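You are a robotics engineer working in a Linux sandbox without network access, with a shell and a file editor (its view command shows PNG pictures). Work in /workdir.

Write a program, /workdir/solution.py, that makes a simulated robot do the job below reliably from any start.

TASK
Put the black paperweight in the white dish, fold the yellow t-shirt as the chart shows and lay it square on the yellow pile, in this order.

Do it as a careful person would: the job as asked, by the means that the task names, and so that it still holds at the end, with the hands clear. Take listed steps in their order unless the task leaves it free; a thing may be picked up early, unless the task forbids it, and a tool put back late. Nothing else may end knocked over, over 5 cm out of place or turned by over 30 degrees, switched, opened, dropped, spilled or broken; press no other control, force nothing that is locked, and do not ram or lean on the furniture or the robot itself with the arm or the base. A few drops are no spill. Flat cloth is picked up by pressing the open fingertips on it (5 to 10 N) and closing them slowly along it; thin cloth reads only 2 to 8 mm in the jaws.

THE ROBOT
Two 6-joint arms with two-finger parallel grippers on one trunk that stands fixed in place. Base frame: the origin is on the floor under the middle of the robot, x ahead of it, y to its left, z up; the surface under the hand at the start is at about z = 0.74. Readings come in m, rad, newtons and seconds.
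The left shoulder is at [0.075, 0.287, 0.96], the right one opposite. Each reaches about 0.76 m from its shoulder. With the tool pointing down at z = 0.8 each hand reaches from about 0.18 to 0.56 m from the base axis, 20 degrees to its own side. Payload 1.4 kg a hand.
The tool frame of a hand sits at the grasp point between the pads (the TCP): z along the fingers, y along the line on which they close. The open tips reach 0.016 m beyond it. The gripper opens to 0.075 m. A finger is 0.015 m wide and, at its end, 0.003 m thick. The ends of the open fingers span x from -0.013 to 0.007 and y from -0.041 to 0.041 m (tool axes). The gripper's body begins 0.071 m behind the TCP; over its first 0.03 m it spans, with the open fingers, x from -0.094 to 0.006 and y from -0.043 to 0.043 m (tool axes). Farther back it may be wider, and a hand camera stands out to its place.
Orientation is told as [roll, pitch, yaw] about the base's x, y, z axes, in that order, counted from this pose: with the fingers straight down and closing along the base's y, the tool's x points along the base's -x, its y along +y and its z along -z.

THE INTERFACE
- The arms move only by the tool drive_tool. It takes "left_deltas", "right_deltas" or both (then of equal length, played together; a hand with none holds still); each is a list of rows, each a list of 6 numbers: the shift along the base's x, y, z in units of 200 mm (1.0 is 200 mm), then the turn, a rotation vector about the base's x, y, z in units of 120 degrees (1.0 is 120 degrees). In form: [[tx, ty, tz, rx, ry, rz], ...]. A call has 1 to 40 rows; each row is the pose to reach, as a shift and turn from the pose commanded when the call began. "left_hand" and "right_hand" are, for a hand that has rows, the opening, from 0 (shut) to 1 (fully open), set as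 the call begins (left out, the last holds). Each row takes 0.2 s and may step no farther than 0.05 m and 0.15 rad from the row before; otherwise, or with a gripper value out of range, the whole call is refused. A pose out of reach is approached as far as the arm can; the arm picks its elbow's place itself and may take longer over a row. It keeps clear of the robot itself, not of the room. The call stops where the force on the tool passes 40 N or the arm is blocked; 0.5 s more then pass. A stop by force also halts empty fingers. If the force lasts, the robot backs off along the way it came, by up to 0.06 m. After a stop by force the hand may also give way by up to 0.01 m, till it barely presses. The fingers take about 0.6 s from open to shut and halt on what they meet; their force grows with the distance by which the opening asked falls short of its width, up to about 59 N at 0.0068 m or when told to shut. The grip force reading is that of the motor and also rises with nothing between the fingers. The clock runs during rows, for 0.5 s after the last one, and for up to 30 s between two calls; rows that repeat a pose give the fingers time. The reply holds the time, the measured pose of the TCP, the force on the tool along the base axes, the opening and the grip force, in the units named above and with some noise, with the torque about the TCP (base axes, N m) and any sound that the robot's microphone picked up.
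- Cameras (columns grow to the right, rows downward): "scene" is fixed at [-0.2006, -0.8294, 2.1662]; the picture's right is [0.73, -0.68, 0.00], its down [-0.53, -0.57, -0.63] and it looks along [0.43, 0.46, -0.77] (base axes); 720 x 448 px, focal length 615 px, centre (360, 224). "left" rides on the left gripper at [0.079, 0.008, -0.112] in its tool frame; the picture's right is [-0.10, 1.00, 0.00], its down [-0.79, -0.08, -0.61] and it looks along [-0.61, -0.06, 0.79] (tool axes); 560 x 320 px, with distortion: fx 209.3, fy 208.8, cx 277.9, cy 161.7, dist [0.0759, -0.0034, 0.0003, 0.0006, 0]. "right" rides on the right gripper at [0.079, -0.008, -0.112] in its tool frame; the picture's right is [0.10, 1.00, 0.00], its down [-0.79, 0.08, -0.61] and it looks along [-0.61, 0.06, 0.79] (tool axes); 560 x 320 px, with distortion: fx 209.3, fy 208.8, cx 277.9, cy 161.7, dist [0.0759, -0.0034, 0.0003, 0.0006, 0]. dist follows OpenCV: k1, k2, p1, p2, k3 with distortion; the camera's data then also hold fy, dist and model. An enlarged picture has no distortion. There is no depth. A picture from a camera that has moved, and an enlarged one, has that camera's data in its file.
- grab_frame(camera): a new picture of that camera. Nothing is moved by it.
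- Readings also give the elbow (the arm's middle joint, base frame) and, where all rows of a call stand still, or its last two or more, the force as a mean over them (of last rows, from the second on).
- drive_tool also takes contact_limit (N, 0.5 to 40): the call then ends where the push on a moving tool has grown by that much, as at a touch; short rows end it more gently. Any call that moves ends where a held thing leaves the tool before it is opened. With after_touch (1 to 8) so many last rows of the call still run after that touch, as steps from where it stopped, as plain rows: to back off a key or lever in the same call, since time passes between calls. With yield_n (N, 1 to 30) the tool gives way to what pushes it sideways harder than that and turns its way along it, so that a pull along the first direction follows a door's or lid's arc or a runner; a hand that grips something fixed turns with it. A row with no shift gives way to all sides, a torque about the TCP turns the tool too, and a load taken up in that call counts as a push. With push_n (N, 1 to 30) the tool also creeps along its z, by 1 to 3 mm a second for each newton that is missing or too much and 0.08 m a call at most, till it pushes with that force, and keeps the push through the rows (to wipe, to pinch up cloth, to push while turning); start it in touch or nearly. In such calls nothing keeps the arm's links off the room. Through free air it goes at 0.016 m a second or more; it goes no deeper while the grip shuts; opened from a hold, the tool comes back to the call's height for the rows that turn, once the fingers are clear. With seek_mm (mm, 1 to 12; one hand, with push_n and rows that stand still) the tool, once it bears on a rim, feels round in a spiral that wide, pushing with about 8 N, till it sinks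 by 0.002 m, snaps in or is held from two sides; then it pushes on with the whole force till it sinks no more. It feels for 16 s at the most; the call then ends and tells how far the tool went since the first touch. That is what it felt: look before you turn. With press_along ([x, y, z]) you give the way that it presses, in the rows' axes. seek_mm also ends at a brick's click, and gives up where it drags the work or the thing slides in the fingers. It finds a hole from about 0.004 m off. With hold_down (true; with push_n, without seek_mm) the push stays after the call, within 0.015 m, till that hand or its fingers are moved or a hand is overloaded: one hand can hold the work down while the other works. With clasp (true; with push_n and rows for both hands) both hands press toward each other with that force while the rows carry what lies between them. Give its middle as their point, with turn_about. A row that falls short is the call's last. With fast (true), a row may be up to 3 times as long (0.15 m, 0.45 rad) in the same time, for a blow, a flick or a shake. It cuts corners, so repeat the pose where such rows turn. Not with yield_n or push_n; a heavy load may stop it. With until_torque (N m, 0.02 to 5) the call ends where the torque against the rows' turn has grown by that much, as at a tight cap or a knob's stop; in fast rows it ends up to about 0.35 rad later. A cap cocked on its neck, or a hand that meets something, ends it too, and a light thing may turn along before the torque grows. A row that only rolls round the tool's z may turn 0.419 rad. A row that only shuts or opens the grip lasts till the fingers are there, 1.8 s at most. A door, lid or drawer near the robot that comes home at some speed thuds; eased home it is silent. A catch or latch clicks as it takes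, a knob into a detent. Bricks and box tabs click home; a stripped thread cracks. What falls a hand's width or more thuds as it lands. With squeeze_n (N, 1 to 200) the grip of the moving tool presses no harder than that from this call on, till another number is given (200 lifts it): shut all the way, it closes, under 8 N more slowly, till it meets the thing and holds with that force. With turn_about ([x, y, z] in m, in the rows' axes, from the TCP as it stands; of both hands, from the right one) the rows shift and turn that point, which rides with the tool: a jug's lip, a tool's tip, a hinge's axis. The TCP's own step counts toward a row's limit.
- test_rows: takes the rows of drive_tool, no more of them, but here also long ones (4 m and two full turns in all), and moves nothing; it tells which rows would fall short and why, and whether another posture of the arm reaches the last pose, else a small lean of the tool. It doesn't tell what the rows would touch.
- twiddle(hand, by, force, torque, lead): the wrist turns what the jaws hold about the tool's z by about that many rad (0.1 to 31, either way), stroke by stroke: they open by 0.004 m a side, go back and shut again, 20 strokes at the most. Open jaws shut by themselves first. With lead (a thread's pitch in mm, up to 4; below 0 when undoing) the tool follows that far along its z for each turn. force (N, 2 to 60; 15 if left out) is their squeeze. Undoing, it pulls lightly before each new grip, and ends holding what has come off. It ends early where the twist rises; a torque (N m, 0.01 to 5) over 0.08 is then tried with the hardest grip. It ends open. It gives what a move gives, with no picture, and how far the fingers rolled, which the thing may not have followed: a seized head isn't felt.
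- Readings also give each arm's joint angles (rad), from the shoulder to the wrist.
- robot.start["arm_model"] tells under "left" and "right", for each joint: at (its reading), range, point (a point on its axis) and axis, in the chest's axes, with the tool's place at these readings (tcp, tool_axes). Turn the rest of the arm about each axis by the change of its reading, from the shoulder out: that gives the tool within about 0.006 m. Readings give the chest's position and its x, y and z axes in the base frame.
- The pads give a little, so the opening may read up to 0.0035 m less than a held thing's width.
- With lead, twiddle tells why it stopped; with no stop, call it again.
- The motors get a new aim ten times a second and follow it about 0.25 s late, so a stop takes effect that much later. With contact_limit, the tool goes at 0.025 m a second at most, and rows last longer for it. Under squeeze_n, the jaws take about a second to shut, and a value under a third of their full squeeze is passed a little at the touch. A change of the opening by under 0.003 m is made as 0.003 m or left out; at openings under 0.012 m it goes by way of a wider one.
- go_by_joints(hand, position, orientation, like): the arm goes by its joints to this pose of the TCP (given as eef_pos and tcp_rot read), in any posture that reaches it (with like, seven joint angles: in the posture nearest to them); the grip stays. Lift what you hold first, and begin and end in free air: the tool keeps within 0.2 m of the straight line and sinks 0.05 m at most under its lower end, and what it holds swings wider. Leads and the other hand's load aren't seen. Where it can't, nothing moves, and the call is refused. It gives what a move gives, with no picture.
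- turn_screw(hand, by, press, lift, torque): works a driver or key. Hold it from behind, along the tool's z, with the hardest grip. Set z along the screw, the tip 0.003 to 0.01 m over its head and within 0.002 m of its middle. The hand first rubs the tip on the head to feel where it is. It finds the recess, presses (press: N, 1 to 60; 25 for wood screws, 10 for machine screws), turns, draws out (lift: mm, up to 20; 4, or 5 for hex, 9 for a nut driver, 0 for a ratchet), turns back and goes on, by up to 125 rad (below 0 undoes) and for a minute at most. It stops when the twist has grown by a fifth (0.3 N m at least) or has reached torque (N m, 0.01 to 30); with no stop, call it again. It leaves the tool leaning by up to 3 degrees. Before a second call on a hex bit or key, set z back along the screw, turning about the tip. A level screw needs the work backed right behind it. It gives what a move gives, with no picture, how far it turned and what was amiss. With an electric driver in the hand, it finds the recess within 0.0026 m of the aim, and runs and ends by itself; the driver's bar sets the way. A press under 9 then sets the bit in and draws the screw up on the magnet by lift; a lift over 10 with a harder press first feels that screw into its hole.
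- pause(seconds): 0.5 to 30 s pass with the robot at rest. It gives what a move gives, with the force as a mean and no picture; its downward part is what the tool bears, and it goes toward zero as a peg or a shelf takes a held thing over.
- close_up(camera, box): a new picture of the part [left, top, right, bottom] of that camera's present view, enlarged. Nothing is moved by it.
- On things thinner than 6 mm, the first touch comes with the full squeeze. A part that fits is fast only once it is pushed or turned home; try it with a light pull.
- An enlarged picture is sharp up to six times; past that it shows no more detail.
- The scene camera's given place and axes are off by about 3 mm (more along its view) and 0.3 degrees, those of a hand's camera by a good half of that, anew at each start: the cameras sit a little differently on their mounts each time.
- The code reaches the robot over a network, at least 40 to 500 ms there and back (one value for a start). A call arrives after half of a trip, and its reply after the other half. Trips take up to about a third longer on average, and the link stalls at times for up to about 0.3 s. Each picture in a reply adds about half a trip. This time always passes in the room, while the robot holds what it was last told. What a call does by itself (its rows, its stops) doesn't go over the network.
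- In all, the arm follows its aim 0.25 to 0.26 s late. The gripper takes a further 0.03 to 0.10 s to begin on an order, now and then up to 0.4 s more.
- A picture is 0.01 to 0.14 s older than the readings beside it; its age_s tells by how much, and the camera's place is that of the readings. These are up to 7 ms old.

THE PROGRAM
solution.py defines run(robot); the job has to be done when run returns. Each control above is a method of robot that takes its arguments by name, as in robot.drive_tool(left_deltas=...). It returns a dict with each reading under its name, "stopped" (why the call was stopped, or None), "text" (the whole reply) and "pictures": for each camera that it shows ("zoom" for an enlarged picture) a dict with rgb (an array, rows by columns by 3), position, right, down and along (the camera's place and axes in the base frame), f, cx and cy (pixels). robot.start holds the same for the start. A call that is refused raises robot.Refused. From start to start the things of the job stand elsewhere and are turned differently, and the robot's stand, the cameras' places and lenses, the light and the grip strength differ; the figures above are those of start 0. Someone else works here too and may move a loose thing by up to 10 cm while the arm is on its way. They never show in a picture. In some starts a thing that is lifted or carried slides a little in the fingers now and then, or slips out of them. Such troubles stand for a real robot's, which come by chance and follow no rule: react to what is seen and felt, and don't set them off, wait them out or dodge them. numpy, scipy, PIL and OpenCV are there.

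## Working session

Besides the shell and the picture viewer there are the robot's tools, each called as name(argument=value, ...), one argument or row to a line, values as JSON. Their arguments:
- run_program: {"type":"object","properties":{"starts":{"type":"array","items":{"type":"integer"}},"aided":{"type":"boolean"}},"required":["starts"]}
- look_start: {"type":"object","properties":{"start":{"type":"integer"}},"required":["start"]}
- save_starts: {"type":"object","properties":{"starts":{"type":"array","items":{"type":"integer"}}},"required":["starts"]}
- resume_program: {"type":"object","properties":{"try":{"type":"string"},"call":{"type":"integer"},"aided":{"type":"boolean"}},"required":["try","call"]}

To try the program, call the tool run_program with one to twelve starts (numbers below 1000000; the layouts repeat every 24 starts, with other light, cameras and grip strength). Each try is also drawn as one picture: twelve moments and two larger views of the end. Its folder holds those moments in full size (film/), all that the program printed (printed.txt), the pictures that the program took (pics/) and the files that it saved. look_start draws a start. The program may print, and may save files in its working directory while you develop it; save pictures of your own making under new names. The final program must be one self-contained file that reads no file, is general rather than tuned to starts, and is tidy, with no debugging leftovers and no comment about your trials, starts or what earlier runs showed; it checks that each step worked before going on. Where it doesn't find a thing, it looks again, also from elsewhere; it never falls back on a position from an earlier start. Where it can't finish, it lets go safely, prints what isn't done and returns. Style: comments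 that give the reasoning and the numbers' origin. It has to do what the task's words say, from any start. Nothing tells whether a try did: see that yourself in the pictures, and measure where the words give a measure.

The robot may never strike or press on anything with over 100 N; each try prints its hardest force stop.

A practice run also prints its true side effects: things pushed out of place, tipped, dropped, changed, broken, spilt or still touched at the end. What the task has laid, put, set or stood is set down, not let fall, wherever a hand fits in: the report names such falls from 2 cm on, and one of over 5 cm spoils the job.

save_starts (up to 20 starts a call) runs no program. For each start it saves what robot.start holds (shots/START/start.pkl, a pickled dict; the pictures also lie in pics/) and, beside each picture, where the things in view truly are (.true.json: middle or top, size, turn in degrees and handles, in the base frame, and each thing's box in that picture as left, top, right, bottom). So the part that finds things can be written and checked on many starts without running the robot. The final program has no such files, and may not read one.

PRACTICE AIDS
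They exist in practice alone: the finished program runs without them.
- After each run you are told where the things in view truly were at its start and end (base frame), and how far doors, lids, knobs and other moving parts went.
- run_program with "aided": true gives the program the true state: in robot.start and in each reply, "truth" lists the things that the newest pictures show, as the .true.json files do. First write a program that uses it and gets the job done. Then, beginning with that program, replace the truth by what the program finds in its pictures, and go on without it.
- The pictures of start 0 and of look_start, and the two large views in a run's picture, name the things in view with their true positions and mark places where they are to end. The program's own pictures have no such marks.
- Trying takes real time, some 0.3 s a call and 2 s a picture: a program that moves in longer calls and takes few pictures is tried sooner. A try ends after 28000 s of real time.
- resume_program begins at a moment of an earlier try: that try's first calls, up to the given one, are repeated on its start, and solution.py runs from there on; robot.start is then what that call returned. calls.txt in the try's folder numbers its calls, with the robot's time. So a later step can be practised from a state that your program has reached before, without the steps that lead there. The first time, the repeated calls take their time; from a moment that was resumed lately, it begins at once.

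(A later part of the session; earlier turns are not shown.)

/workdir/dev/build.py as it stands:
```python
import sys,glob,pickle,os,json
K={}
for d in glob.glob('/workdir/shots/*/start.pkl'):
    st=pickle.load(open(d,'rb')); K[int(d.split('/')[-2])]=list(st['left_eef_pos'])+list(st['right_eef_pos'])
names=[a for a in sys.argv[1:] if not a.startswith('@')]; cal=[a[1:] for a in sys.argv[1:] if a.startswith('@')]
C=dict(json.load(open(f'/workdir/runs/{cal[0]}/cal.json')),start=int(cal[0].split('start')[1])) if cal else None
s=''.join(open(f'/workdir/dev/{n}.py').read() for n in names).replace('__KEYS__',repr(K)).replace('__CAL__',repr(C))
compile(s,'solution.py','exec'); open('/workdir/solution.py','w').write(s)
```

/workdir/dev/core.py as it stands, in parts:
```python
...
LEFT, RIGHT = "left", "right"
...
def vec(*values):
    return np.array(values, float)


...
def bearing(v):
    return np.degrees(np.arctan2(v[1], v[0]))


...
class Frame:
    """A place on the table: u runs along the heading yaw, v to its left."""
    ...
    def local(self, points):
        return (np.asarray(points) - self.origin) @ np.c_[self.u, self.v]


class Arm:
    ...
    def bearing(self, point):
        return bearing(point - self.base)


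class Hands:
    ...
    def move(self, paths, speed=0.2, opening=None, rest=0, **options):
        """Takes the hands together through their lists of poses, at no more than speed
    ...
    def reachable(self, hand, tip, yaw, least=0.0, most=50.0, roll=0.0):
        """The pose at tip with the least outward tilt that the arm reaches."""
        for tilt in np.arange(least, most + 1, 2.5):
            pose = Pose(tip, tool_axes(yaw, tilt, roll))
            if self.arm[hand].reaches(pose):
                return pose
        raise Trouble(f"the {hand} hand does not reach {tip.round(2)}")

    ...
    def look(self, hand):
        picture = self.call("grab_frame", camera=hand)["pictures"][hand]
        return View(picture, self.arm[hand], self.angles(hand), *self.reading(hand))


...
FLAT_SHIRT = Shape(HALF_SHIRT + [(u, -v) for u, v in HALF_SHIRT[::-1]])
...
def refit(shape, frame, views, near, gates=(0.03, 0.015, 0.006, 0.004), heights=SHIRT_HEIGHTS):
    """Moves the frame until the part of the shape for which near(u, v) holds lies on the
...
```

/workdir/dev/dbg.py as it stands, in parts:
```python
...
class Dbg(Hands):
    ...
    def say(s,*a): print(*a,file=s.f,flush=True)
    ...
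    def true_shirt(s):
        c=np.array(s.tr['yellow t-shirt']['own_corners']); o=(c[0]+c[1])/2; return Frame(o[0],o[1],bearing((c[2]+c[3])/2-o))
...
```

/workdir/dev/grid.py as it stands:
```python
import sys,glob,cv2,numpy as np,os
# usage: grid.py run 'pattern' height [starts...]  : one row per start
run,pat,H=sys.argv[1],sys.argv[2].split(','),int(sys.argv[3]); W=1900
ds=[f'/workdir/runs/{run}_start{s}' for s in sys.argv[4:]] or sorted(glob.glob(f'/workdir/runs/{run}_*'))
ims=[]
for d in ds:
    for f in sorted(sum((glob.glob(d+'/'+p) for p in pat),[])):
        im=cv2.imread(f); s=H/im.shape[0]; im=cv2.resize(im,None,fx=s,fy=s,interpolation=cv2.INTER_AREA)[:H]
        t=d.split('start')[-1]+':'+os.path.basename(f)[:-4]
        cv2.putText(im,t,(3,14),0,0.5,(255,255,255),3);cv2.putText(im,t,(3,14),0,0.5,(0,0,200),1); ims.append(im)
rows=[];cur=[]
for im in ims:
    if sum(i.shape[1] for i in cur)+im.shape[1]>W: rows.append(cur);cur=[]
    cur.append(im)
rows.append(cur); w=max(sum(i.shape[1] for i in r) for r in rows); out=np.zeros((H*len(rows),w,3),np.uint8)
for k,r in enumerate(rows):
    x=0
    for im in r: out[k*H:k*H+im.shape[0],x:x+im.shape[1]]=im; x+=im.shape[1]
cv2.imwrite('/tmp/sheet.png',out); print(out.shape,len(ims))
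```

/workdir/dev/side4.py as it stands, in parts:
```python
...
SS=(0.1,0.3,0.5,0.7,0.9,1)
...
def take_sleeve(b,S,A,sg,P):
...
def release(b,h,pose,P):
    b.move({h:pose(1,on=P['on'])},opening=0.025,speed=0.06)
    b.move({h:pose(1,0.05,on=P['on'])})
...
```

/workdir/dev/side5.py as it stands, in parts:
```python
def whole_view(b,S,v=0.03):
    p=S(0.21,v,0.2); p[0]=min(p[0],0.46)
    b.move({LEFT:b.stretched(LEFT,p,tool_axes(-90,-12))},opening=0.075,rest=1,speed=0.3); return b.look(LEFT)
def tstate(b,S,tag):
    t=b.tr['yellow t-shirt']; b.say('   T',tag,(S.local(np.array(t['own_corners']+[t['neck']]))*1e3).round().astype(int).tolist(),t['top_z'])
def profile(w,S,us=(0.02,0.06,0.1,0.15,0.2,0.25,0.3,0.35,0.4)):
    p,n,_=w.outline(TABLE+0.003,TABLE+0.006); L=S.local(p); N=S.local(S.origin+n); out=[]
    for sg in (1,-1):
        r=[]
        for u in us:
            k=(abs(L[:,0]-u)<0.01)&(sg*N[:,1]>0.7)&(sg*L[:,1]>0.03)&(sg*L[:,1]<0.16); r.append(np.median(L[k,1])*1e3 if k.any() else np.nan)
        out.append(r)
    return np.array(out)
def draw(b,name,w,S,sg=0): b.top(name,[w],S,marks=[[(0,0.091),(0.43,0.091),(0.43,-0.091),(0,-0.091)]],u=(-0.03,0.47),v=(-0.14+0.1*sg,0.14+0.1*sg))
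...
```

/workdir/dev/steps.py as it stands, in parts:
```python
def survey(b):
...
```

View /tmp/sheet.png

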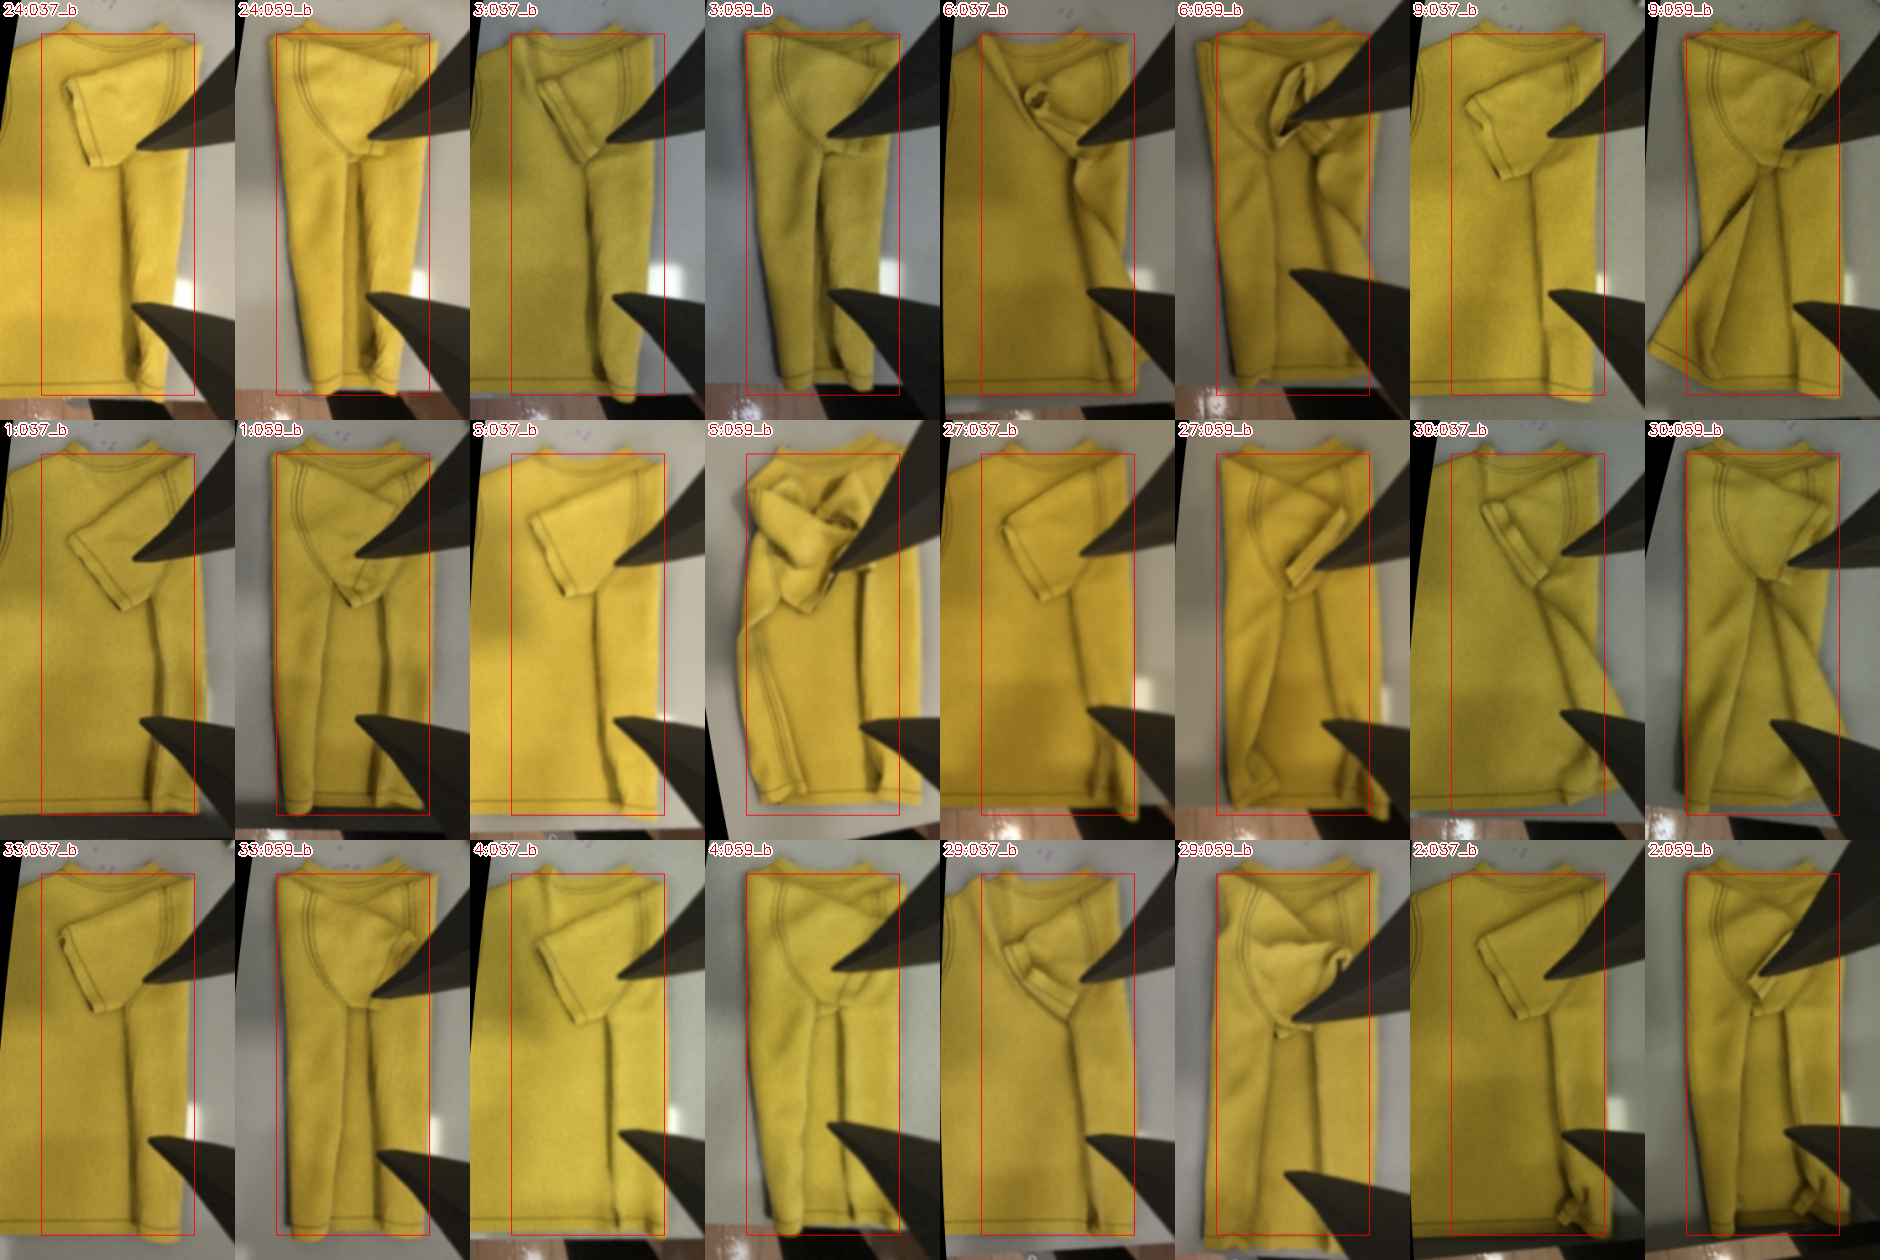

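```bash
cd /workdir; python3 dev/grid.py 027 '*_a.png' 400 33 9 30 6; for s in 33 9 30 6; do echo == $s; grep -E "seam|pinch|over|T " runs/027_start$s/log.txt | cut -c1-150 | sed 's/  */ /g; s/t=.* l / /'; done
```

```text
(400, 1792, 3) 8
== 33
seam u 0.025 tilt 0.0
[18] pinch  [ 0.27 -0.008 0.744] e=[ 0 -11 3] 1d F=[-1 1 2] o=0.0
[19] over  [0.258 0.082 0.743] e=[-12 3 -8] 3d F=[ 2 -2 5] o=0.0
 T corner [[-6, -160], [-2, 170], [346, 250], [333, -254], [429, -4]] 0.747
[26] hover  [ 0.539 -0.086 0.772] e=[ 0 -1 -7] 1d F=[-3 3 -1] o=29.6
[30] pinch  [ 0.567 -0.097 0.748] e=[ 2 -12 3] 3d F=[ 0 -2 5] o=2.9
[31] over  [0.604 0.168 0.758] e=[10 -5 3] 3d F=[-5 1 -1] o=2.9
 T sleeve [[8, -44], [-1, 168], [343, 250], [355, 61], [423, 4]] 0.765
seam u 0.025 tilt 0.0
[42] pinch  [0.269 0.286 0.746] e=[ 5 10 5] 2d F=[0 1 2] o=0.0
[43] over  [0.255 0.201 0.75 ] e=[-8 0 -1] 1d F=[-1 1 1] o=0.0
 T corner [[16, -45], [4, 166], [347, 253], [362, 64], [430, 8]] 0.765
[50] hover  [0.548 0.365 0.774] e=[-15 -3 -7] 2d F=[ 6 1 -1] o=29.6
[54] pinch  [0.561 0.362 0.741] e=[-12 7 0] 1d F=[-5 0 6] o=2.3
[55] over  [0.577 0.115 0.759] e=[-9 4 -1] 1d F=[2 0 0] o=2.3
 T sleeve [[18, -44], [15, 65], [352, -45], [365, 63], [432, 11]] 0.766
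== 9
seam u 0.025 tilt 0.0
[18] pinch  [ 0.271 -0.004 0.743] e=[ 1 -7 2] 2d F=[ 1 -2 5] o=1.9
[19] over  [0.265 0.078 0.749] e=[-5 0 -2] 1d F=[ 1 -1 1] o=1.9
 T corner [[-2, -62], [-7, 162], [340, 248], [301, -237], [425, -5]] 0.767
[26] hover  [ 0.513 -0.065 0.772] e=[-5 1 -8] 1d F=[-4 3 0] o=29.9
[30] pinch  [ 0.533 -0.076 0.745] e=[ -7 -10 0] 2d F=[-6 3 7] o=2.4
[31] over  [0.583 0.169 0.754] e=[-2 -3 -1] 1d F=[-7 2 1] o=2.2
 T sleeve [[1, -36], [-6, 162], [344, 245], [340, 63], [422, -7]] 0.769
seam u 0.025 tilt 0.0
[42] pinch  [0.262 0.284 0.743] e=[-4 11 2] 1d F=[1 0 2] o=0.0
[43] over  [0.255 0.198 0.751] e=[-9 1 0] 1d F=[-1 2 0] o=0.0
 T corner [[7, -31], [0, 169], [346, 254], [346, 71], [429, 3]] 0.768
[50] hover  [0.556 0.362 0.782] e=[-7 -1 1] 1d F=[4 1 0] o=29.9
[54] pinch  [0.56 0.356 0.741] e=[-11 5 -1] 1d F=[-2 0 8] o=2.4
[55] over  [0.572 0.102 0.769] e=[-5 1 10] 1d F=[0 0 2] o=2.4
 T sleeve [[7, -29], [53, 158], [350, -41], [344, 73], [429, 9]] 0.768
== 30
seam u 0.025 tilt 8.0
[18] pinch  [0.241 0. 0.746] e=[ -1 -11 4] 1d F=[0 0 7] o=2.8
[19] over  [0.245 0.07 0.745] e=[-10 -5 -6] 3d F=[ 1 -4 7] o=2.8
 T corner [[4, -55], [1, 168], [341, 246], [310, -252], [421, -9]] 0.773
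[26] hover  [ 0.511 -0.061 0.772] e=[ 4 5 -8] 1d F=[-4 3 1] o=32.8
[30] pinch  [ 0.534 -0.074 0.749] e=[ 5 -11 5] 4d F=[ 3 -4 6] o=3.1
[31] over  [0.575 0.187 0.756] e=[9 1 2] 3d F=[-6 1 0] o=3.1
 T sleeve [[45, -138], [-1, 170], [343, 251], [357, 45], [416, 10]] 0.769
seam u 0.025 tilt 15.0
[42] pinch  [0.23 0.293 0.743] e=[5 3 0] 2d F=[-2 2 10] o=3.4
[43] over  [0.245 0.23 0.752] e=[ 9 3 -1] 2d F=[-2 2 2] o=3.4
 T corner [[55, -141], [39, 44], [340, 257], [367, 47], [428, 13]] 0.77
[50] hover  [0.528 0.388 0.781] e=[ 7 -3 0] 2d F=[0 0 0] o=30.2
[54] pinch  [0.533 0.385 0.741] e=[3 7 0] 2d F=[-4 1 6] o=3.4
[55] over  [0.564 0.139 0.761] e=[7 2 3] 2d F=[ 0 -1 1] o=3.4
 T sleeve [[59, -141], [43, 35], [366, -51], [375, 37], [429, 20]] 0.781
== 6
seam u 0.025 tilt 8.0
[18] pinch  [0.24 0.002 0.744] e=[ -2 -10 2] 1d F=[-1 1 7] o=3.4
[19] over  [0.226 0.081 0.744] e=[-4 -5 -9] 2d F=[ 0 0 10] o=3.4
 T corner [[-26, -47], [15, 209], [361, 245], [271, -242], [414, -16]] 0.766
[26] hover  [ 0.467 -0.048 0.753] e=[ -6 10 -28] 3d F=[-4 3 1] o=35.0
[30] pinch  [ 0.485 -0.065 0.743] e=[ -6 -10 0] 1d F=[-4 2 14] o=2.8
[31] over  [0.568 0.174 0.747] e=[ 3 -3 -7] 0d F=[-5 0 4] o=2.5
 T sleeve [[52, -98], [15, 202], [371, 253], [359, 33], [418, 21]] 0.772
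seam u 0.025 tilt 5.0
[42] pinch  [0.236 0.336 0.74 ] e=[-11 17 -1] 3d F=[ 0 -1 14] o=2.5
[43] over  [0.223 0.26 0.745] e=[-7 15 -8] 4d F=[-1 2 6] o=2.8
 T corner [[72, -157], [-12, 53], [281, 263], [356, 31], [414, 33]] 0.772
[50] hover  [0.487 0.407 0.766] e=[ -6 4 -15] 3d F=[0 0 0] o=31.1
[54] pinch  [0.497 0.402 0.74 ] e=[-6 11 -1] 3d F=[-4 -1 11] o=2.2
[55] over  [0.561 0.172 0.747] e=[ -5 13 -11] 3d F=[2 1 5] o=2.2
 T sleeve [[73, -160], [6, 24], [361, -6], [357, 0], [408, 6]] 0.777
```

View /tmp/sheet.png

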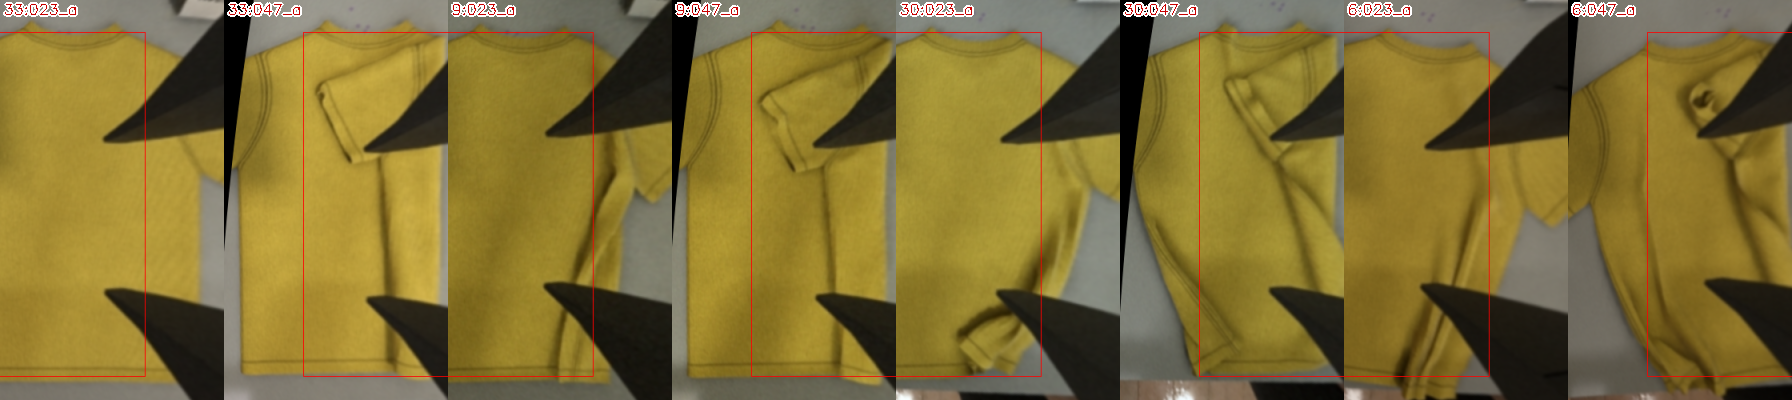

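```bash
cd /workdir; cat >> dev/side5.py <<'E'
def measure(b,S,sg,S0):
    if sg<0:
        w=whole_view(b,S); S,n=refit(FLAT_SHIRT,S,[w,whole_view(b,S,0.17)],lambda u,v:v>-0.04); b.say('S',S0.local(S.origin)*1e3,round(S.yaw-S0.yaw,1),round(n,2))
    else:
        w=whole_view(b,S,0.04); C,n=refit(FLAT_SHIRT,S,[w],lambda u,v:(abs(v)<0.07)&(u>0.4)); neck=C(0.434,0)
        pr=profile(w,S); mid=pr.mean(0); k=~np.isnan(mid); a=np.polyfit(np.array((0.02,0.06,0.1,0.15,0.2,0.25,0.3,0.35,0.4))[k],mid[k]/1e3,1) if k.sum()>2 else [0]
        F=Frame(0,0,S.yaw+np.degrees(a[0])); S=Frame(*(neck-0.434*F.u)[:2],F.yaw)
    tstate(b,S0,'sleeve'); draw(b,'b',w,S); pr=profile(w,S); b.say('PROFILE',sg,pr[int(sg<0)].round(),*(((pr[0]-pr[1]).round(),) if sg>0 else ()))
    return S
def sleeve_only(b,S,sg,P):
    p=S(*vec(0.22,0.21*sg),0.14); d=p-b.arm[LEFT].base; r=np.linalg.norm(d[:2]); p[:2]-=d[:2]/r*max(0,r-0.5)
    b.move({LEFT:[b.reachable(LEFT,p,b.arm[LEFT].bearing(p))]},opening=0.075,rest=1,speed=0.3)
    w=b.look(LEFT); A,n1=refit(FLAT_SHIRT,S,[w],lambda u,v:(sg*v>0.172)|((sg*v>0)&(u>0.35)))
    d=S.local(A(0.31,sg*0.23))-[0.31,sg*0.23]; b.say('sleeve',round(n1,2),(d*1e3).round(),round(A.yaw-S.yaw,1))
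    if np.linalg.norm(d)>0.015: S=b.true_shirt(); b.say('moved')
    s=take_sleeve(b,S,A,sg,P)
    b.move({LEFT:[s(t) for t in SS]},speed=P['speed'],tag='over'); release(b,LEFT,s,P)
    return measure(b,S,sg,S)
E
cat > dev/e19.py <<'E'

def run(robot):
    b=Dbg(robot); b.pics=False
    P=dict(op=0.03,along=0.035,inside=0.016,slack=0.005,sarc=0.7,on=0.035,end=0.015,fold=0.091,speed=0.12)
    P.update({24:{},3:dict(sarc=0.5),6:dict(sarc=0.3),9:dict(sarc=0.5,end=0.005),1:dict(sarc=0.7,end=0.005),5:dict(sarc=0.5,along=0.02),
      27:dict(sarc=0.7,along=0.02),30:dict(sarc=0.5,end=0.025),33:dict(sarc=0.3,end=0.005),4:dict(sarc=0.15,end=0.01),29:dict(sarc=0.5,speed=0.06),2:dict(sarc=0.5,speed=0.22)}.get(b.start,{}))
    S=survey(b); S=b.true_shirt(); b.move({RIGHT:b.reachable(RIGHT,vec(0.3,-0.42,0.95),-20)},speed=0.3)
    for sg in (-1,1): S=sleeve_only(b,S,sg,P)
E
python3 dev/build.py core dbg steps find side4 side5 e19 && echo ok
```

```text
ok
```

run_program(
  starts=[24,3,6,9,1,5,27,30,33,4,29,2],
  aided=true,
)

```text
start 24: the program ran to its end; ended at 71 s after 39 calls; force stops 0; side effects: none; picture: runs/028_start24/film.png
truly, at the start (base frame, m): black paperweight middle [0.394, -0.251, 0.794], turned -94.0 degrees; tee dish top [0.63, -0.291, 0.744], turned -110.0 degrees; yellow t-shirt middle [0.498, 0.137, 0.742], its own corners (two of the hem, then the upper outer ends) [[0.277, -0.042, 0.742], [0.257, 0.29, 0.742], [0.598, 0.396, 0.743], [0.627, -0.108, 0.743]], the middle of its top edge [0.701, 0.149, 0.742], 100% lying open; folded yellow t-shirt middle [0.411, -0.255, 0.771], turned -92.0 degrees; folded yellow t-shirt middle [0.41, -0.254, 0.75], turned -95.0 degrees; white dish middle [0.63, -0.291, 0.748],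 turned -110.0 degrees
truly, at the end (base frame, m): black paperweight middle [0.394, -0.251, 0.794], turned -94.0 degrees; tee dish top [0.63, -0.291, 0.744], turned -110.0 degrees; yellow t-shirt middle [0.504, 0.126, 0.748], its own corners (two of the hem, then the upper outer ends) [[0.283, 0.071, 0.747], [0.284, 0.185, 0.748], [0.623, 0.064, 0.753], [0.618, 0.152, 0.754]], the middle of its top edge [0.698, 0.128, 0.742], 49% lying open; folded yellow t-shirt middle [0.411, -0.255, 0.771], turned -92.0 degrees; folded yellow t-shirt middle [0.41, -0.254, 0.75], turned -95.0 degrees; tote lid middle [0.545, -0.725, 0.886], turned 180.0 degrees; white dish middle [0.63, -0.291, 0.748], turned -110.0 degrees; cup divider middle [0.439, 0.58, 0.778], turned -90.0 degrees

start 3: the program ran to its end; ended at 70 s after 39 calls; force stops 0; side effects: none; picture: runs/028_start3/film.png
truly, at the start (base frame, m): black paperweight middle [0.343, -0.277, 0.794], turned -95.0 degrees; tee dish top [0.623, -0.18, 0.744], turned -86.0 degrees; yellow t-shirt middle [0.441, 0.171, 0.742], its own corners (two of the hem, then the upper outer ends) [[0.206, 0.01, 0.742], [0.214, 0.342, 0.742], [0.562, 0.42, 0.743], [0.55, -0.084, 0.743]], the middle of its top edge [0.644, 0.166, 0.742], 100% lying open; folded yellow t-shirt middle [0.36, -0.282, 0.771], turned -94.0 degrees; folded yellow t-shirt middle [0.359, -0.282, 0.75], turned -96.0 degrees; white dish middle [0.623, -0.18, 0.748], turned -86.0 degrees; folding chart middle [0.8, -0.22, 0.873], turned -90.0 degrees
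truly, at the end (base frame, m): black paperweight middle [0.343, -0.277, 0.794], turned -95.0 degrees; tee dish top [0.623, -0.18, 0.744], turned -86.0 degrees; yellow t-shirt middle [0.444, 0.162, 0.747], its own corners (two of the hem, then the upper outer ends) [[0.217, 0.104, 0.748], [0.232, 0.243, 0.746], [0.57, 0.11, 0.76], [0.56, 0.212, 0.749]], the middle of its top edge [0.637, 0.155, 0.742], 50% lying open; folded yellow t-shirt middle [0.36, -0.282, 0.771], turned -94.0 degrees; folded yellow t-shirt middle [0.359, -0.282, 0.75], turned -96.0 degrees; tote lid middle [0.495, -0.725, 0.886], turned 180.0 degrees; storage tote middle [0.495, -0.725, 0.737], turned 180.0 degrees

start 6: the program ran to its end; ended at 73 s after 39 calls; force stops 0; side effects: none; picture: runs/028_start6/film.png
truly, at the start (base frame, m): black paperweight middle [0.339, -0.265, 0.794], turned -93.0 degrees; tee dish top [0.595, -0.228, 0.744], turned -75.0 degrees; yellow t-shirt middle [0.451, 0.155, 0.742], its own corners (two of the hem, then the upper outer ends) [[0.226, -0.019, 0.742], [0.214, 0.313, 0.742], [0.557, 0.411, 0.743], [0.575, -0.093, 0.743]], the middle of its top edge [0.654, 0.162, 0.742], 100% lying open; folded yellow t-shirt middle [0.357, -0.269, 0.771], turned -92.0 degrees; folded yellow t-shirt middle [0.355, -0.268, 0.75], turned -94.0 degrees; white dish middle [0.595, -0.228, 0.748], turned -75.0 degrees
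truly, at the end (base frame, m): black paperweight middle [0.339, -0.265, 0.794], turned -93.0 degrees; tee dish top [0.595, -0.228, 0.744], turned -75.0 degrees; yellow t-shirt middle [0.457, 0.154, 0.747], its own corners (two of the hem, then the upper outer ends) [[0.23, 0.088, 0.748], [0.237, 0.22, 0.747], [0.58, 0.101, 0.754], [0.567, 0.219, 0.746]], the middle of its top edge [0.653, 0.172, 0.742], 52% lying open; folded yellow t-shirt middle [0.357, -0.269, 0.771], turned -92.0 degrees; folded yellow t-shirt middle [0.355, -0.268, 0.75], turned -94.0 degrees; tote lid middle [0.495, -0.725, 0.886], turned 180.0 degrees; white dish middle [0.595, -0.228, 0.748], turned -75.0 degrees; storage tote middle [0.495, -0.725, 0.737], turned 180.0 degrees

start 9: the program ran to its end; ended at 63 s after 39 calls; force stops 0; side effects: none; picture: runs/028_start9/film.png
truly, at the start (base frame, m): black paperweight middle [0.338, -0.316, 0.794], turned -94.0 degrees; tee dish top [0.555, -0.308, 0.744], turned -91.0 degrees; yellow t-shirt middle [0.476, 0.14, 0.742], its own corners (two of the hem, then the upper outer ends) [[0.245, -0.027, 0.742], [0.245, 0.306, 0.742], [0.591, 0.392, 0.743], [0.591, -0.113, 0.743]], the middle of its top edge [0.679, 0.14, 0.742], 100% lying open; folded yellow t-shirt middle [0.355, -0.321, 0.771], turned -93.0 degrees; folded yellow t-shirt middle [0.354, -0.32, 0.75], turned -95.0 degrees; white dish middle [0.555, -0.308, 0.748], turned -91.0 degrees
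truly, at the end (base frame, m): black paperweight middle [0.338, -0.316, 0.794], turned -94.0 degrees; yellow t-shirt middle [0.476, 0.132, 0.748], its own corners (two of the hem, then the upper outer ends) [[0.259, 0.065, 0.748], [0.259, 0.213, 0.753], [0.583, 0.058, 0.764], [0.595, 0.188, 0.753]], the middle of its top edge [0.673, 0.126, 0.742], 49% lying open; folded yellow t-shirt middle [0.355, -0.321, 0.771], turned -93.0 degrees; folded yellow t-shirt middle [0.354, -0.32, 0.75], turned -95.0 degrees; white dish middle [0.555, -0.308, 0.748], turned -91.0 degrees; tote lid middle [0.495, -0.725, 0.886], turned 180.0 degrees

start 1: the program ran to its end; ended at 65 s after 39 calls; force stops 0; side effects: none; picture: runs/028_start1/film.png
truly, at the start (base frame, m): black paperweight middle [0.3, -0.251, 0.794], turned -91.0 degrees; tee dish top [0.535, -0.192, 0.744], turned -72.0 degrees; yellow t-shirt middle [0.426, 0.14, 0.742], its own corners (two of the hem, then the upper outer ends) [[0.195, -0.027, 0.742], [0.195, 0.306, 0.742], [0.541, 0.392, 0.743], [0.541, -0.113, 0.743]], the middle of its top edge [0.629, 0.14, 0.742], 100% lying open; folded yellow t-shirt middle [0.318, -0.255, 0.771], turned -90.0 degrees; folded yellow t-shirt middle [0.316, -0.252, 0.75], turned -92.0 degrees; white dish middle [0.535, -0.192, 0.748], turned -72.0 degrees
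truly, at the end (base frame, m): black paperweight middle [0.3, -0.251, 0.794], turned -91.0 degrees; tee dish top [0.535, -0.192, 0.744], turned -72.0 degrees; yellow t-shirt middle [0.424, 0.141, 0.747], its own corners (two of the hem, then the upper outer ends) [[0.192, 0.037, 0.749], [0.247, 0.293, 0.742], [0.54, 0.074, 0.764], [0.484, 0.214, 0.755]], the middle of its top edge [0.626, 0.15, 0.742], 56% lying open; folded yellow t-shirt middle [0.318, -0.255, 0.771], turned -90.0 degrees; folded yellow t-shirt middle [0.316, -0.252, 0.75], turned -92.0 degrees; tote lid middle [0.445, -0.725, 0.886], turned 180.0 degrees; white dish middle [0.535, -0.192, 0.748], turned -72.0 degrees; storage tote middle [0.445, -0.725, 0.737], turned 180.0 degrees; cup divider middle [0.339, 0.58, 0.778], turned -90.0 degrees

start 5: the program ran to its end; ended at 67 s after 39 calls; force stops 0; side effects: none; picture: runs/028_start5/film.png
truly, at the start (base frame, m): black paperweight middle [0.389, -0.257, 0.794], turned -89.0 degrees; tee dish top [0.652, -0.187, 0.744], turned -100.0 degrees; yellow t-shirt middle [0.512, 0.146, 0.742], its own corners (two of the hem, then the upper outer ends) [[0.28, -0.02, 0.742], [0.281, 0.313, 0.742], [0.628, 0.398, 0.743], [0.626, -0.107, 0.743]], the middle of its top edge [0.715, 0.145, 0.742], 100% lying open; folded yellow t-shirt middle [0.407, -0.259, 0.771], turned -88.0 degrees; folded yellow t-shirt middle [0.405, -0.255, 0.75], turned -90.0 degrees
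truly, at the end (base frame, m): black paperweight middle [0.389, -0.257, 0.794], turned -89.0 degrees; tee dish top [0.652, -0.187, 0.744], turned -100.0 degrees; yellow t-shirt middle [0.528, 0.154, 0.748], its own corners (two of the hem, then the upper outer ends) [[0.319, 0.13, 0.745], [0.303, 0.209, 0.747], [0.637, 0.096, 0.763], [0.675, 0.165, 0.755]], the middle of its top edge [0.718, 0.137, 0.742], 46% lying open; folded yellow t-shirt middle [0.407, -0.259, 0.771], turned -88.0 degrees; folded yellow t-shirt middle [0.405, -0.255, 0.75], turned -90.0 degrees; tote lid middle [0.545, -0.725, 0.886], turned 180.0 degrees; cup divider middle [0.359, 0.58, 0.778], turned -90.0 degrees; divider block middle [0.4, 0.58, 0.75], turned -90.0 degrees

start 27: the program ran to its end; ended at 68 s after 39 calls; force stops 0; side effects: none; picture: runs/028_start27/film.png
truly, at the start (base frame, m): black paperweight middle [0.343, -0.277, 0.794], turned -95.0 degrees; tee dish top [0.623, -0.18, 0.744], turned -86.0 degrees; yellow t-shirt middle [0.441, 0.171, 0.742], its own corners (two of the hem, then the upper outer ends) [[0.206, 0.01, 0.742], [0.214, 0.342, 0.742], [0.562, 0.42, 0.743], [0.55, -0.084, 0.743]], the middle of its top edge [0.644, 0.166, 0.742], 100% lying open; folded yellow t-shirt middle [0.36, -0.282, 0.771], turned -94.0 degrees; folded yellow t-shirt middle [0.359, -0.282, 0.75], turned -96.0 degrees; tote lid middle [0.495, -0.725, 0.886], turned 180.0 degrees; storage tote middle [0.495, -0.725, 0.737], turned 180.0 degrees
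truly, at the end (base frame, m): black paperweight middle [0.343, -0.277, 0.794], turned -95.0 degrees; tee dish top [0.623, -0.18, 0.744], turned -86.0 degrees; yellow t-shirt middle [0.45, 0.169, 0.748], its own corners (two of the hem, then the upper outer ends) [[0.226, 0.119, 0.746], [0.284, 0.312, 0.742], [0.577, 0.09, 0.762], [0.565, 0.214, 0.758]], the middle of its top edge [0.643, 0.175, 0.742], 48% lying open; folded yellow t-shirt middle [0.36, -0.282, 0.771], turned -94.0 degrees; folded yellow t-shirt middle [0.359, -0.282, 0.75], turned -96.0 degrees; tote lid middle [0.495, -0.725, 0.886], turned 180.0 degrees; cup divider middle [0.389, 0.58, 0.778], turned -90.0 degrees; cup divider middle [0.349, 0.58, 0.778], turned -90.0 degrees; cup divider middle [0.309, 0.58, 0.778], turned -90.0 degrees; divider block middle [0.35, 0.58, 0.75], turned -90.0 degrees; storage tote middle [0.495, -0.725, 0.737], turned 180.0 degrees

start 30: the program ran to its end; ended at 67 s after 39 calls; force stops 0; side effects: none; picture: runs/028_start30/film.png
truly, at the start (base frame, m): black paperweight middle [0.339, -0.265, 0.794], turned -93.0 degrees; tee dish top [0.595, -0.228, 0.744], turned -75.0 degrees; yellow t-shirt middle [0.451, 0.155, 0.742], its own corners (two of the hem, then the upper outer ends) [[0.226, -0.019, 0.742], [0.214, 0.313, 0.742], [0.557, 0.411, 0.743], [0.575, -0.093, 0.743]], the middle of its top edge [0.654, 0.162, 0.742], 100% lying open; folded yellow t-shirt middle [0.357, -0.269, 0.771], turned -92.0 degrees; folded yellow t-shirt middle [0.355, -0.268, 0.75], turned -94.0 degrees; tote lid middle [0.495, -0.725, 0.886], turned 180.0 degrees; red paint tube middle [0.01, -0.823, 0.83], turned 83.0 degrees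; storage tote middle [0.495, -0.725, 0.737], turned 180.0 degrees
truly, at the end (base frame, m): black paperweight middle [0.339, -0.265, 0.794], turned -93.0 degrees; tee dish top [0.595, -0.228, 0.744], turned -75.0 degrees; yellow t-shirt middle [0.462, 0.152, 0.748], its own corners (two of the hem, then the upper outer ends) [[0.245, 0.092, 0.756], [0.243, 0.195, 0.746], [0.593, 0.092, 0.755], [0.593, 0.195, 0.753]], the middle of its top edge [0.655, 0.162, 0.742], 45% lying open; folded yellow t-shirt middle [0.357, -0.269, 0.771], turned -92.0 degrees; folded yellow t-shirt middle [0.355, -0.268, 0.75], turned -94.0 degrees; tote lid middle [0.495, -0.725, 0.886], turned 180.0 degrees; white dish middle [0.595, -0.228, 0.748], turned -75.0 degrees; cup divider middle [0.389, 0.58, 0.778], turned -90.0 degrees; divider block middle [0.35, 0.58, 0.75], turned -90.0 degrees

start 33: the program ran to its end; ended at 63 s after 39 calls; force stops 0; side effects: none; picture: runs/028_start33/film.png
truly, at the start (base frame, m): black paperweight middle [0.338, -0.316, 0.794], turned -94.0 degrees; tee dish top [0.555, -0.308, 0.744], turned -91.0 degrees; yellow t-shirt middle [0.476, 0.14, 0.742], its own corners (two of the hem, then the upper outer ends) [[0.245, -0.027, 0.742], [0.245, 0.306, 0.742], [0.591, 0.392, 0.743], [0.591, -0.113, 0.743]], the middle of its top edge [0.679, 0.14, 0.742], 100% lying open; folded yellow t-shirt middle [0.355, -0.321, 0.771], turned -93.0 degrees; folded yellow t-shirt middle [0.354, -0.32, 0.75], turned -95.0 degrees; white dish middle [0.555, -0.308, 0.748], turned -91.0 degrees; folding chart middle [0.773, -0.216, 0.873], turned -95.0 degrees
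truly, at the end (base frame, m): black paperweight middle [0.338, -0.316, 0.794], turned -94.0 degrees; tee dish top [0.555, -0.308, 0.744], turned -91.0 degrees; yellow t-shirt middle [0.483, 0.131, 0.747], its own corners (two of the hem, then the upper outer ends) [[0.255, 0.048, 0.748], [0.263, 0.221, 0.748], [0.594, 0.075, 0.76], [0.596, 0.126, 0.753]], the middle of its top edge [0.683, 0.13, 0.742], 54% lying open; folded yellow t-shirt middle [0.355, -0.321, 0.771], turned -93.0 degrees; folded yellow t-shirt middle [0.354, -0.32, 0.75], turned -95.0 degrees; white dish middle [0.555, -0.308, 0.748], turned -91.0 degrees; tote lid middle [0.495, -0.725, 0.886], turned 180.0 degrees

start 4: the program ran to its end; ended at 73 s after 39 calls; force stops 0; side effects: none; picture: runs/028_start4/film.png
truly, at the start (base frame, m): black paperweight middle [0.335, -0.295, 0.794], turned -90.0 degrees; tee dish top [0.564, -0.333, 0.744], turned -71.0 degrees; yellow t-shirt middle [0.447, 0.089, 0.742], its own corners (two of the hem, then the upper outer ends) [[0.217, -0.08, 0.742], [0.214, 0.253, 0.742], [0.56, 0.342, 0.743], [0.564, -0.163, 0.743]], the middle of its top edge [0.65, 0.091, 0.742], 100% lying open; folded yellow t-shirt middle [0.353, -0.298, 0.771], turned -89.0 degrees; folded yellow t-shirt middle [0.352, -0.295, 0.75], turned -91.0 degrees; white dish middle [0.564, -0.333, 0.748], turned -71.0 degrees; folding chart middle [0.762, -0.267, 0.873], turned -91.0 degrees
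truly, at the end (base frame, m): black paperweight middle [0.335, -0.295, 0.794], turned -90.0 degrees; yellow t-shirt middle [0.45, 0.059, 0.748], its own corners (two of the hem, then the upper outer ends) [[0.233, -0.063, 0.743], [0.247, 0.197, 0.747], [0.573, 0.037, 0.771], [0.549, 0.023, 0.754]], the middle of its top edge [0.639, 0.008, 0.742], 58% lying open; folded yellow t-shirt middle [0.353, -0.298, 0.771], turned -89.0 degrees; folded yellow t-shirt middle [0.352, -0.295, 0.75], turned -91.0 degrees; white dish middle [0.564, -0.333, 0.748], turned -71.0 degrees; tote lid middle [0.495, -0.775, 0.886], turned 180.0 degrees; cup divider middle [0.389, 0.53, 0.778], turned -90.0 degrees; cup divider middle [0.349, 0.53, 0.778], turned -90.0 degrees

start 29: the program ran to its end; ended at 72 s after 39 calls; force stops 0; side effects: none; picture: runs/028_start29/film.png
truly, at the start (base frame, m): black paperweight middle [0.389, -0.257, 0.794], turned -89.0 degrees; tee dish top [0.652, -0.187, 0.744], turned -100.0 degrees; yellow t-shirt middle [0.512, 0.146, 0.742], its own corners (two of the hem, then the upper outer ends) [[0.28, -0.02, 0.742], [0.281, 0.313, 0.742], [0.628, 0.398, 0.743], [0.626, -0.107, 0.743]], the middle of its top edge [0.715, 0.145, 0.742], 100% lying open; folded yellow t-shirt middle [0.407, -0.259, 0.771], turned -88.0 degrees; folded yellow t-shirt middle [0.405, -0.255, 0.75], turned -90.0 degrees; white dish middle [0.652, -0.187, 0.748], turned -100.0 degrees
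truly, at the end (base frame, m): black paperweight middle [0.389, -0.257, 0.794], turned -89.0 degrees; tee dish top [0.652, -0.187, 0.744], turned -100.0 degrees; yellow t-shirt middle [0.52, 0.135, 0.748], its own corners (two of the hem, then the upper outer ends) [[0.305, 0.099, 0.756], [0.302, 0.231, 0.752], [0.598, 0.059, 0.759], [0.645, 0.169, 0.76]], the middle of its top edge [0.712, 0.106, 0.742], 51% lying open; folded yellow t-shirt middle [0.407, -0.259, 0.771], turned -88.0 degrees; folded yellow t-shirt middle [0.405, -0.255, 0.75], turned -90.0 degrees; tote lid middle [0.545, -0.725, 0.886], turned 180.0 degrees; cup divider middle [0.439, 0.58, 0.778], turned -90.0 degrees; cup divider middle [0.399, 0.58, 0.778], turned -90.0 degrees; cup divider middle [0.359, 0.58, 0.778], turned -90.0 degrees; divider block middle [0.4, 0.58, 0.75], turned -90.0 degrees

start 2: the program ran to its end; ended at 64 s after 39 calls; force stops 0; side effects: none; picture: runs/028_start2/film.png
truly, at the start (base frame, m): black paperweight middle [0.296, -0.272, 0.794], turned -87.0 degrees; tee dish top [0.536, -0.19, 0.744], turned -103.0 degrees; yellow t-shirt middle [0.41, 0.156, 0.742], its own corners (two of the hem, then the upper outer ends) [[0.175, -0.005, 0.742], [0.183, 0.328, 0.742], [0.531, 0.405, 0.743], [0.519, -0.099, 0.743]], the middle of its top edge [0.613, 0.151, 0.742], 100% lying open; folded yellow t-shirt middle [0.314, -0.274, 0.771], turned -86.0 degrees; tote lid middle [0.445, -0.725, 0.886], turned 180.0 degrees; folded yellow t-shirt middle [0.315, -0.269, 0.75], turned -89.0 degrees; storage tote middle [0.445, -0.725, 0.737], turned 180.0 degrees; white dish middle [0.536, -0.19, 0.748], turned -103.0 degrees
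truly, at the end (base frame, m): black paperweight middle [0.296, -0.272, 0.794], turned -87.0 degrees; tee dish top [0.536, -0.19, 0.744], turned -103.0 degrees; yellow t-shirt middle [0.416, 0.164, 0.748], its own corners (two of the hem, then the upper outer ends) [[0.193, 0.094, 0.748], [0.187, 0.208, 0.748], [0.539, 0.127, 0.762], [0.518, 0.176, 0.759]], the middle of its top edge [0.611, 0.198, 0.742], 53% lying open; folded yellow t-shirt middle [0.314, -0.274, 0.771], turned -86.0 degrees; folded yellow t-shirt middle [0.315, -0.269, 0.75], turned -89.0 degrees; tote lid middle [0.445, -0.725, 0.886], turned 180.0 degrees; white dish middle [0.536, -0.19, 0.748], turned -103.0 degrees; storage tote middle [0.445, -0.725, 0.737], turned 180.0 degrees
```

```bash
cd /workdir; python3 dev/grid.py 028 '*_b.png' 420 24 3 6 9 1 5 27 30 33 4 29 2; for s in 24 3 6 9 1 5 27 30 33 4 29 2; do echo -n "== $s "; grep -E "PROFILE|!!|^sleeve|^S |over" runs/028_start$s/log.txt | sed -E 's/\[[0-9]+\] over.*e=/e=/; s/ [0-9]+d F=.*o=/ o/' | cut -c1-150 | sed 's/  */ /g; s/\. / /g; s/PROFILE/P/' | sed 's/hand out of reach, approached as far as the arm can//' | tr '\n' ';' | cut -c1-420; done
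```

```text
(1260, 1880, 3) 24
== 24 sleeve 0.87 [-2 -2.] 0.8;[16] hover t=28 w=33 l [ 0.572 -0.079 0.767] e=[-7 0 -9] o30.3;e=[-3 -2 -4] o1.7;S [ 4.9056 -7.7158] -0.8 1.0;P -1 [ nan nan -85 -83 -84 -85 nan -88 -88.];sleeve 0.75 [-2 4.] 1.8;[30] hover t=54 w=168 l [0.582 0.366 0.795] e=[ 1 1 14] o29.6;e=[-5 5 -2] o3.7;P 1 [73 77 81 86 88 89 90 90 90.] [ nan nan 168 171 173 176 nan nan 181.];
== 3 sleeve 0.97 [ 0 -2.] 1.2;[16] hover t=29 w=34 l [ 0.514 -0.056 0.781] e=[-3 1 0] o29.6;e=[2 1 2] o3.3;S [ 2.2243 -5.7185] 1.6 0.96;P -1 [ nan nan -96 -94 -92 -90 -88 nan -88.];sleeve 0.74 [-1 5.] -1.2;[30] hover t=55 w=154 l [0.523 0.404 0.782] e=[-6 -2 1] o34.9;e=[-7 7 -6] o3.7;P 1 [79 84 85 87 87 86 85 86 85.] [ nan nan nan 179 178 177 176 nan nan];
== 6 sleeve 0.96 [ 0 -3.] 0.7;[16] hover t=30 w=31 l [ 0.527 -0.066 0.774] e=[-10 3 -6] o29.7;e=[-6 -1 -2] o3.1;S [-2.3916 -4.6873] 1.1 1.0;P -1 [ nan nan -98 -97 -95 -94 -91 -90 -90.];sleeve 0.7 [3 4.] -0.7;[30] hover t=57 w=158 l [0.517 0.388 0.78 ] e=[-11 -5 -1] o30.0;e=[-4 4 1] o3.1;P 1 [91 90 88 85 84 83 83 86 88.] [ nan nan 183 181 179 178 nan nan 184.];
== 9 sleeve 0.92 [-2 -0.] 0.8;[16] hover t=24 w=28 l [ 0.54 -0.082 0.772] e=[-8 0 -6] o30.3;e=[-1 -1 -1] o2.9;S [-0.4899 -2.7878] -0.7 1.0;P -1 [-90 nan nan -85 -85 -84 -83 nan -82.];sleeve 0.71 [1 4.] -0.2;[30] hover t=48 w=145 l [0.557 0.363 0.764] e=[-12 -4 -18] o30.4;e=[-1 0 -1] o3.6;P 1 [82 84 85 87 88 87 85 84 83.] [174 nan nan 174 175 174 173 nan 174.];
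== 1 sleeve 0.74 [ 15 -23.] -2.4;[16] hover t=26 w=32 l [ 0.511 -0.101 0.77 ] e=[ -7 6 -10] o30.7;e=[-5 -2 -4] o2.0;S [-2.8761 -2.6751] -1.0 1.0;P -1 [ nan nan -119 -110 -102 -92 -83 -70 -62.];sleeve 0.71 [1 4.] -0.1;[30] hover t=51 w=162 l [0.511 0.365 0.778] e=[-6 0 -3] o29.4;e=[-3 1 2] o3.6;P 1 [ nan nan 143 nan 90 88 86 85 82.] [ nan nan 250 nan 187 178 171 161 152.];
== 5 sleeve 0.3 [-26 14.] -1.2;[16] hover t=26 w=29 l [ 0.563 -0.064 0.775] e=[-5 2 0] o29.5;e=[-4 -1 -4] o2.8;S [ 0.6278 -10.1824] 3.5 0.89;P -1 [-43 -49 -56 -61 -64 -67 -67 -70 -71.];sleeve 0.72 [6 1.] -0.2;[30] hover t=51 w=162 l [0.595 0.387 0.783] e=[-4 -2 2] o30.1;e=[1 0 0] o2.2;P 1 [33 36 39 43 45 48 49 50 55.] [ nan nan 155 162 164 169 nan nan 185.];
== 27 sleeve 0.98 [-1 -3.] 0.5;[16] hover t=27 w=30 l [ 0.518 -0.063 0.777] e=[-8 3 -3] o30.3;e=[1 0 4] o3.1;S [-5.6078 -3.9159] -0.6 0.97;P -1 [-79 nan nan -82 -84 -84 -83 nan -82.];sleeve 0.75 [2 3.] -0.5;[30] hover t=53 w=153 l [0.543 0.398 0.777] e=[-3 -3 -4] o29.9;e=[0 2 6] o2.7;P 1 [ 65 nan 102 65 56 59 64 71 77.] [161 nan 199 163 153 155 158 nan 167.];
== 30 sleeve 0.95 [-2 -3.] 1.4;[16] hover t=26 w=30 l [ 0.523 -0.064 0.771] e=[-10 4 -8] o30.5;e=[3 0 2] o3.1;S [-2.645 -6.0004] -0.1 1.0;P -1 [-67 nan -70 -73 -78 -80 nan -84 -85.];sleeve 0.71 [3 3.] -0.9;[30] hover t=52 w=154 l [0.53 0.384 0.777] e=[-2 0 -4] o30.2;e=[-2 4 0] o3.1;P 1 [64 68 69 70 71 75 79 84 88.] [134 nan 144 148 154 161 nan 174 181.];
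== 33 sleeve 0.89 [ 1 -2.] 0.8;[16] hover t=24 w=30 l [ 0.542 -0.079 0.769] e=[ -9 5 -10] o29.6;e=[ 1 -1 1] o2.1;S [ 4.3681 -6.0035] -0.8 1.0;P -1 [ nan nan -92 -90 -89 -86 nan nan -85.];sleeve 0.73 [-1 1.] 1.0;[30] hover t=49 w=149 l [0.565 0.359 0.77 ] e=[ -8 -2 -11] o29.9;e=[-3 7 -2] o3.4;P 1 [98 97 96 94 92 90 89 89 89.] [ nan nan 191 189 188 184 180 nan 177.];
== 4 sleeve 0.91 [-1 -6.] 1.0;[16] hover t=29 w=35 l [ 0.51 -0.133 0.767] e=[-10 3 -10] o29.8;e=[ 1 1 -1] o2.2;S [ 2.3658 -4.7276] 1.3 1.0;P -1 [ nan nan -110 -91 -85 -83 -78 -65 -57.];sleeve 0.81 [3 5.] -0.6;[30] hover t=57 w=172 l [0.526 0.325 0.779] e=[-7 -2 -2] o30.4;e=[0 0 3] o2.8;P 1 [nan 30 nan nan nan nan nan nan nan] [nan nan nan nan nan nan nan nan nan];
== 29 sleeve 0.92 [-0 -5.] 1.4;[16] hover t=26 w=36 l [ 0.564 -0.069 0.767] e=[-7 4 -8] o30.2; !![18] stopped in row 4 (left hand): the arm was blocked; the commanded pose is now the measured one; !![19] stopped in row 3 (left hand): the arm was blocked; the commanded pose is now the measured one; !![20] stopped in row 5 (left hand): the arm was blocked; the commanded pose is now the measured one;e=[-5 4 -9] o2.7;S [ 2.558
== 2 sleeve 0.95 [-4 -3.] -0.1;[16] hover t=26 w=28 l [ 0.477 -0.07 0.776] e=[-6 5 -5] o29.9;e=[-5 0 0] o2.9;S [-0.2995 2.6482] 3.3 0.77;P -1 [ nan nan -113 -110 -104 -99 nan -87 -81.];sleeve 0.73 [ 3 -0.] -0.3;[30] hover t=49 w=131 l [0.486 0.402 0.778] e=[-7 -2 -3] o29.9;e=[-6 -1 1] o3.2;P 1 [98 96 92 88 86 85 82 82 81.] [ nan nan 199 195 191 189 nan nan 178.];
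```

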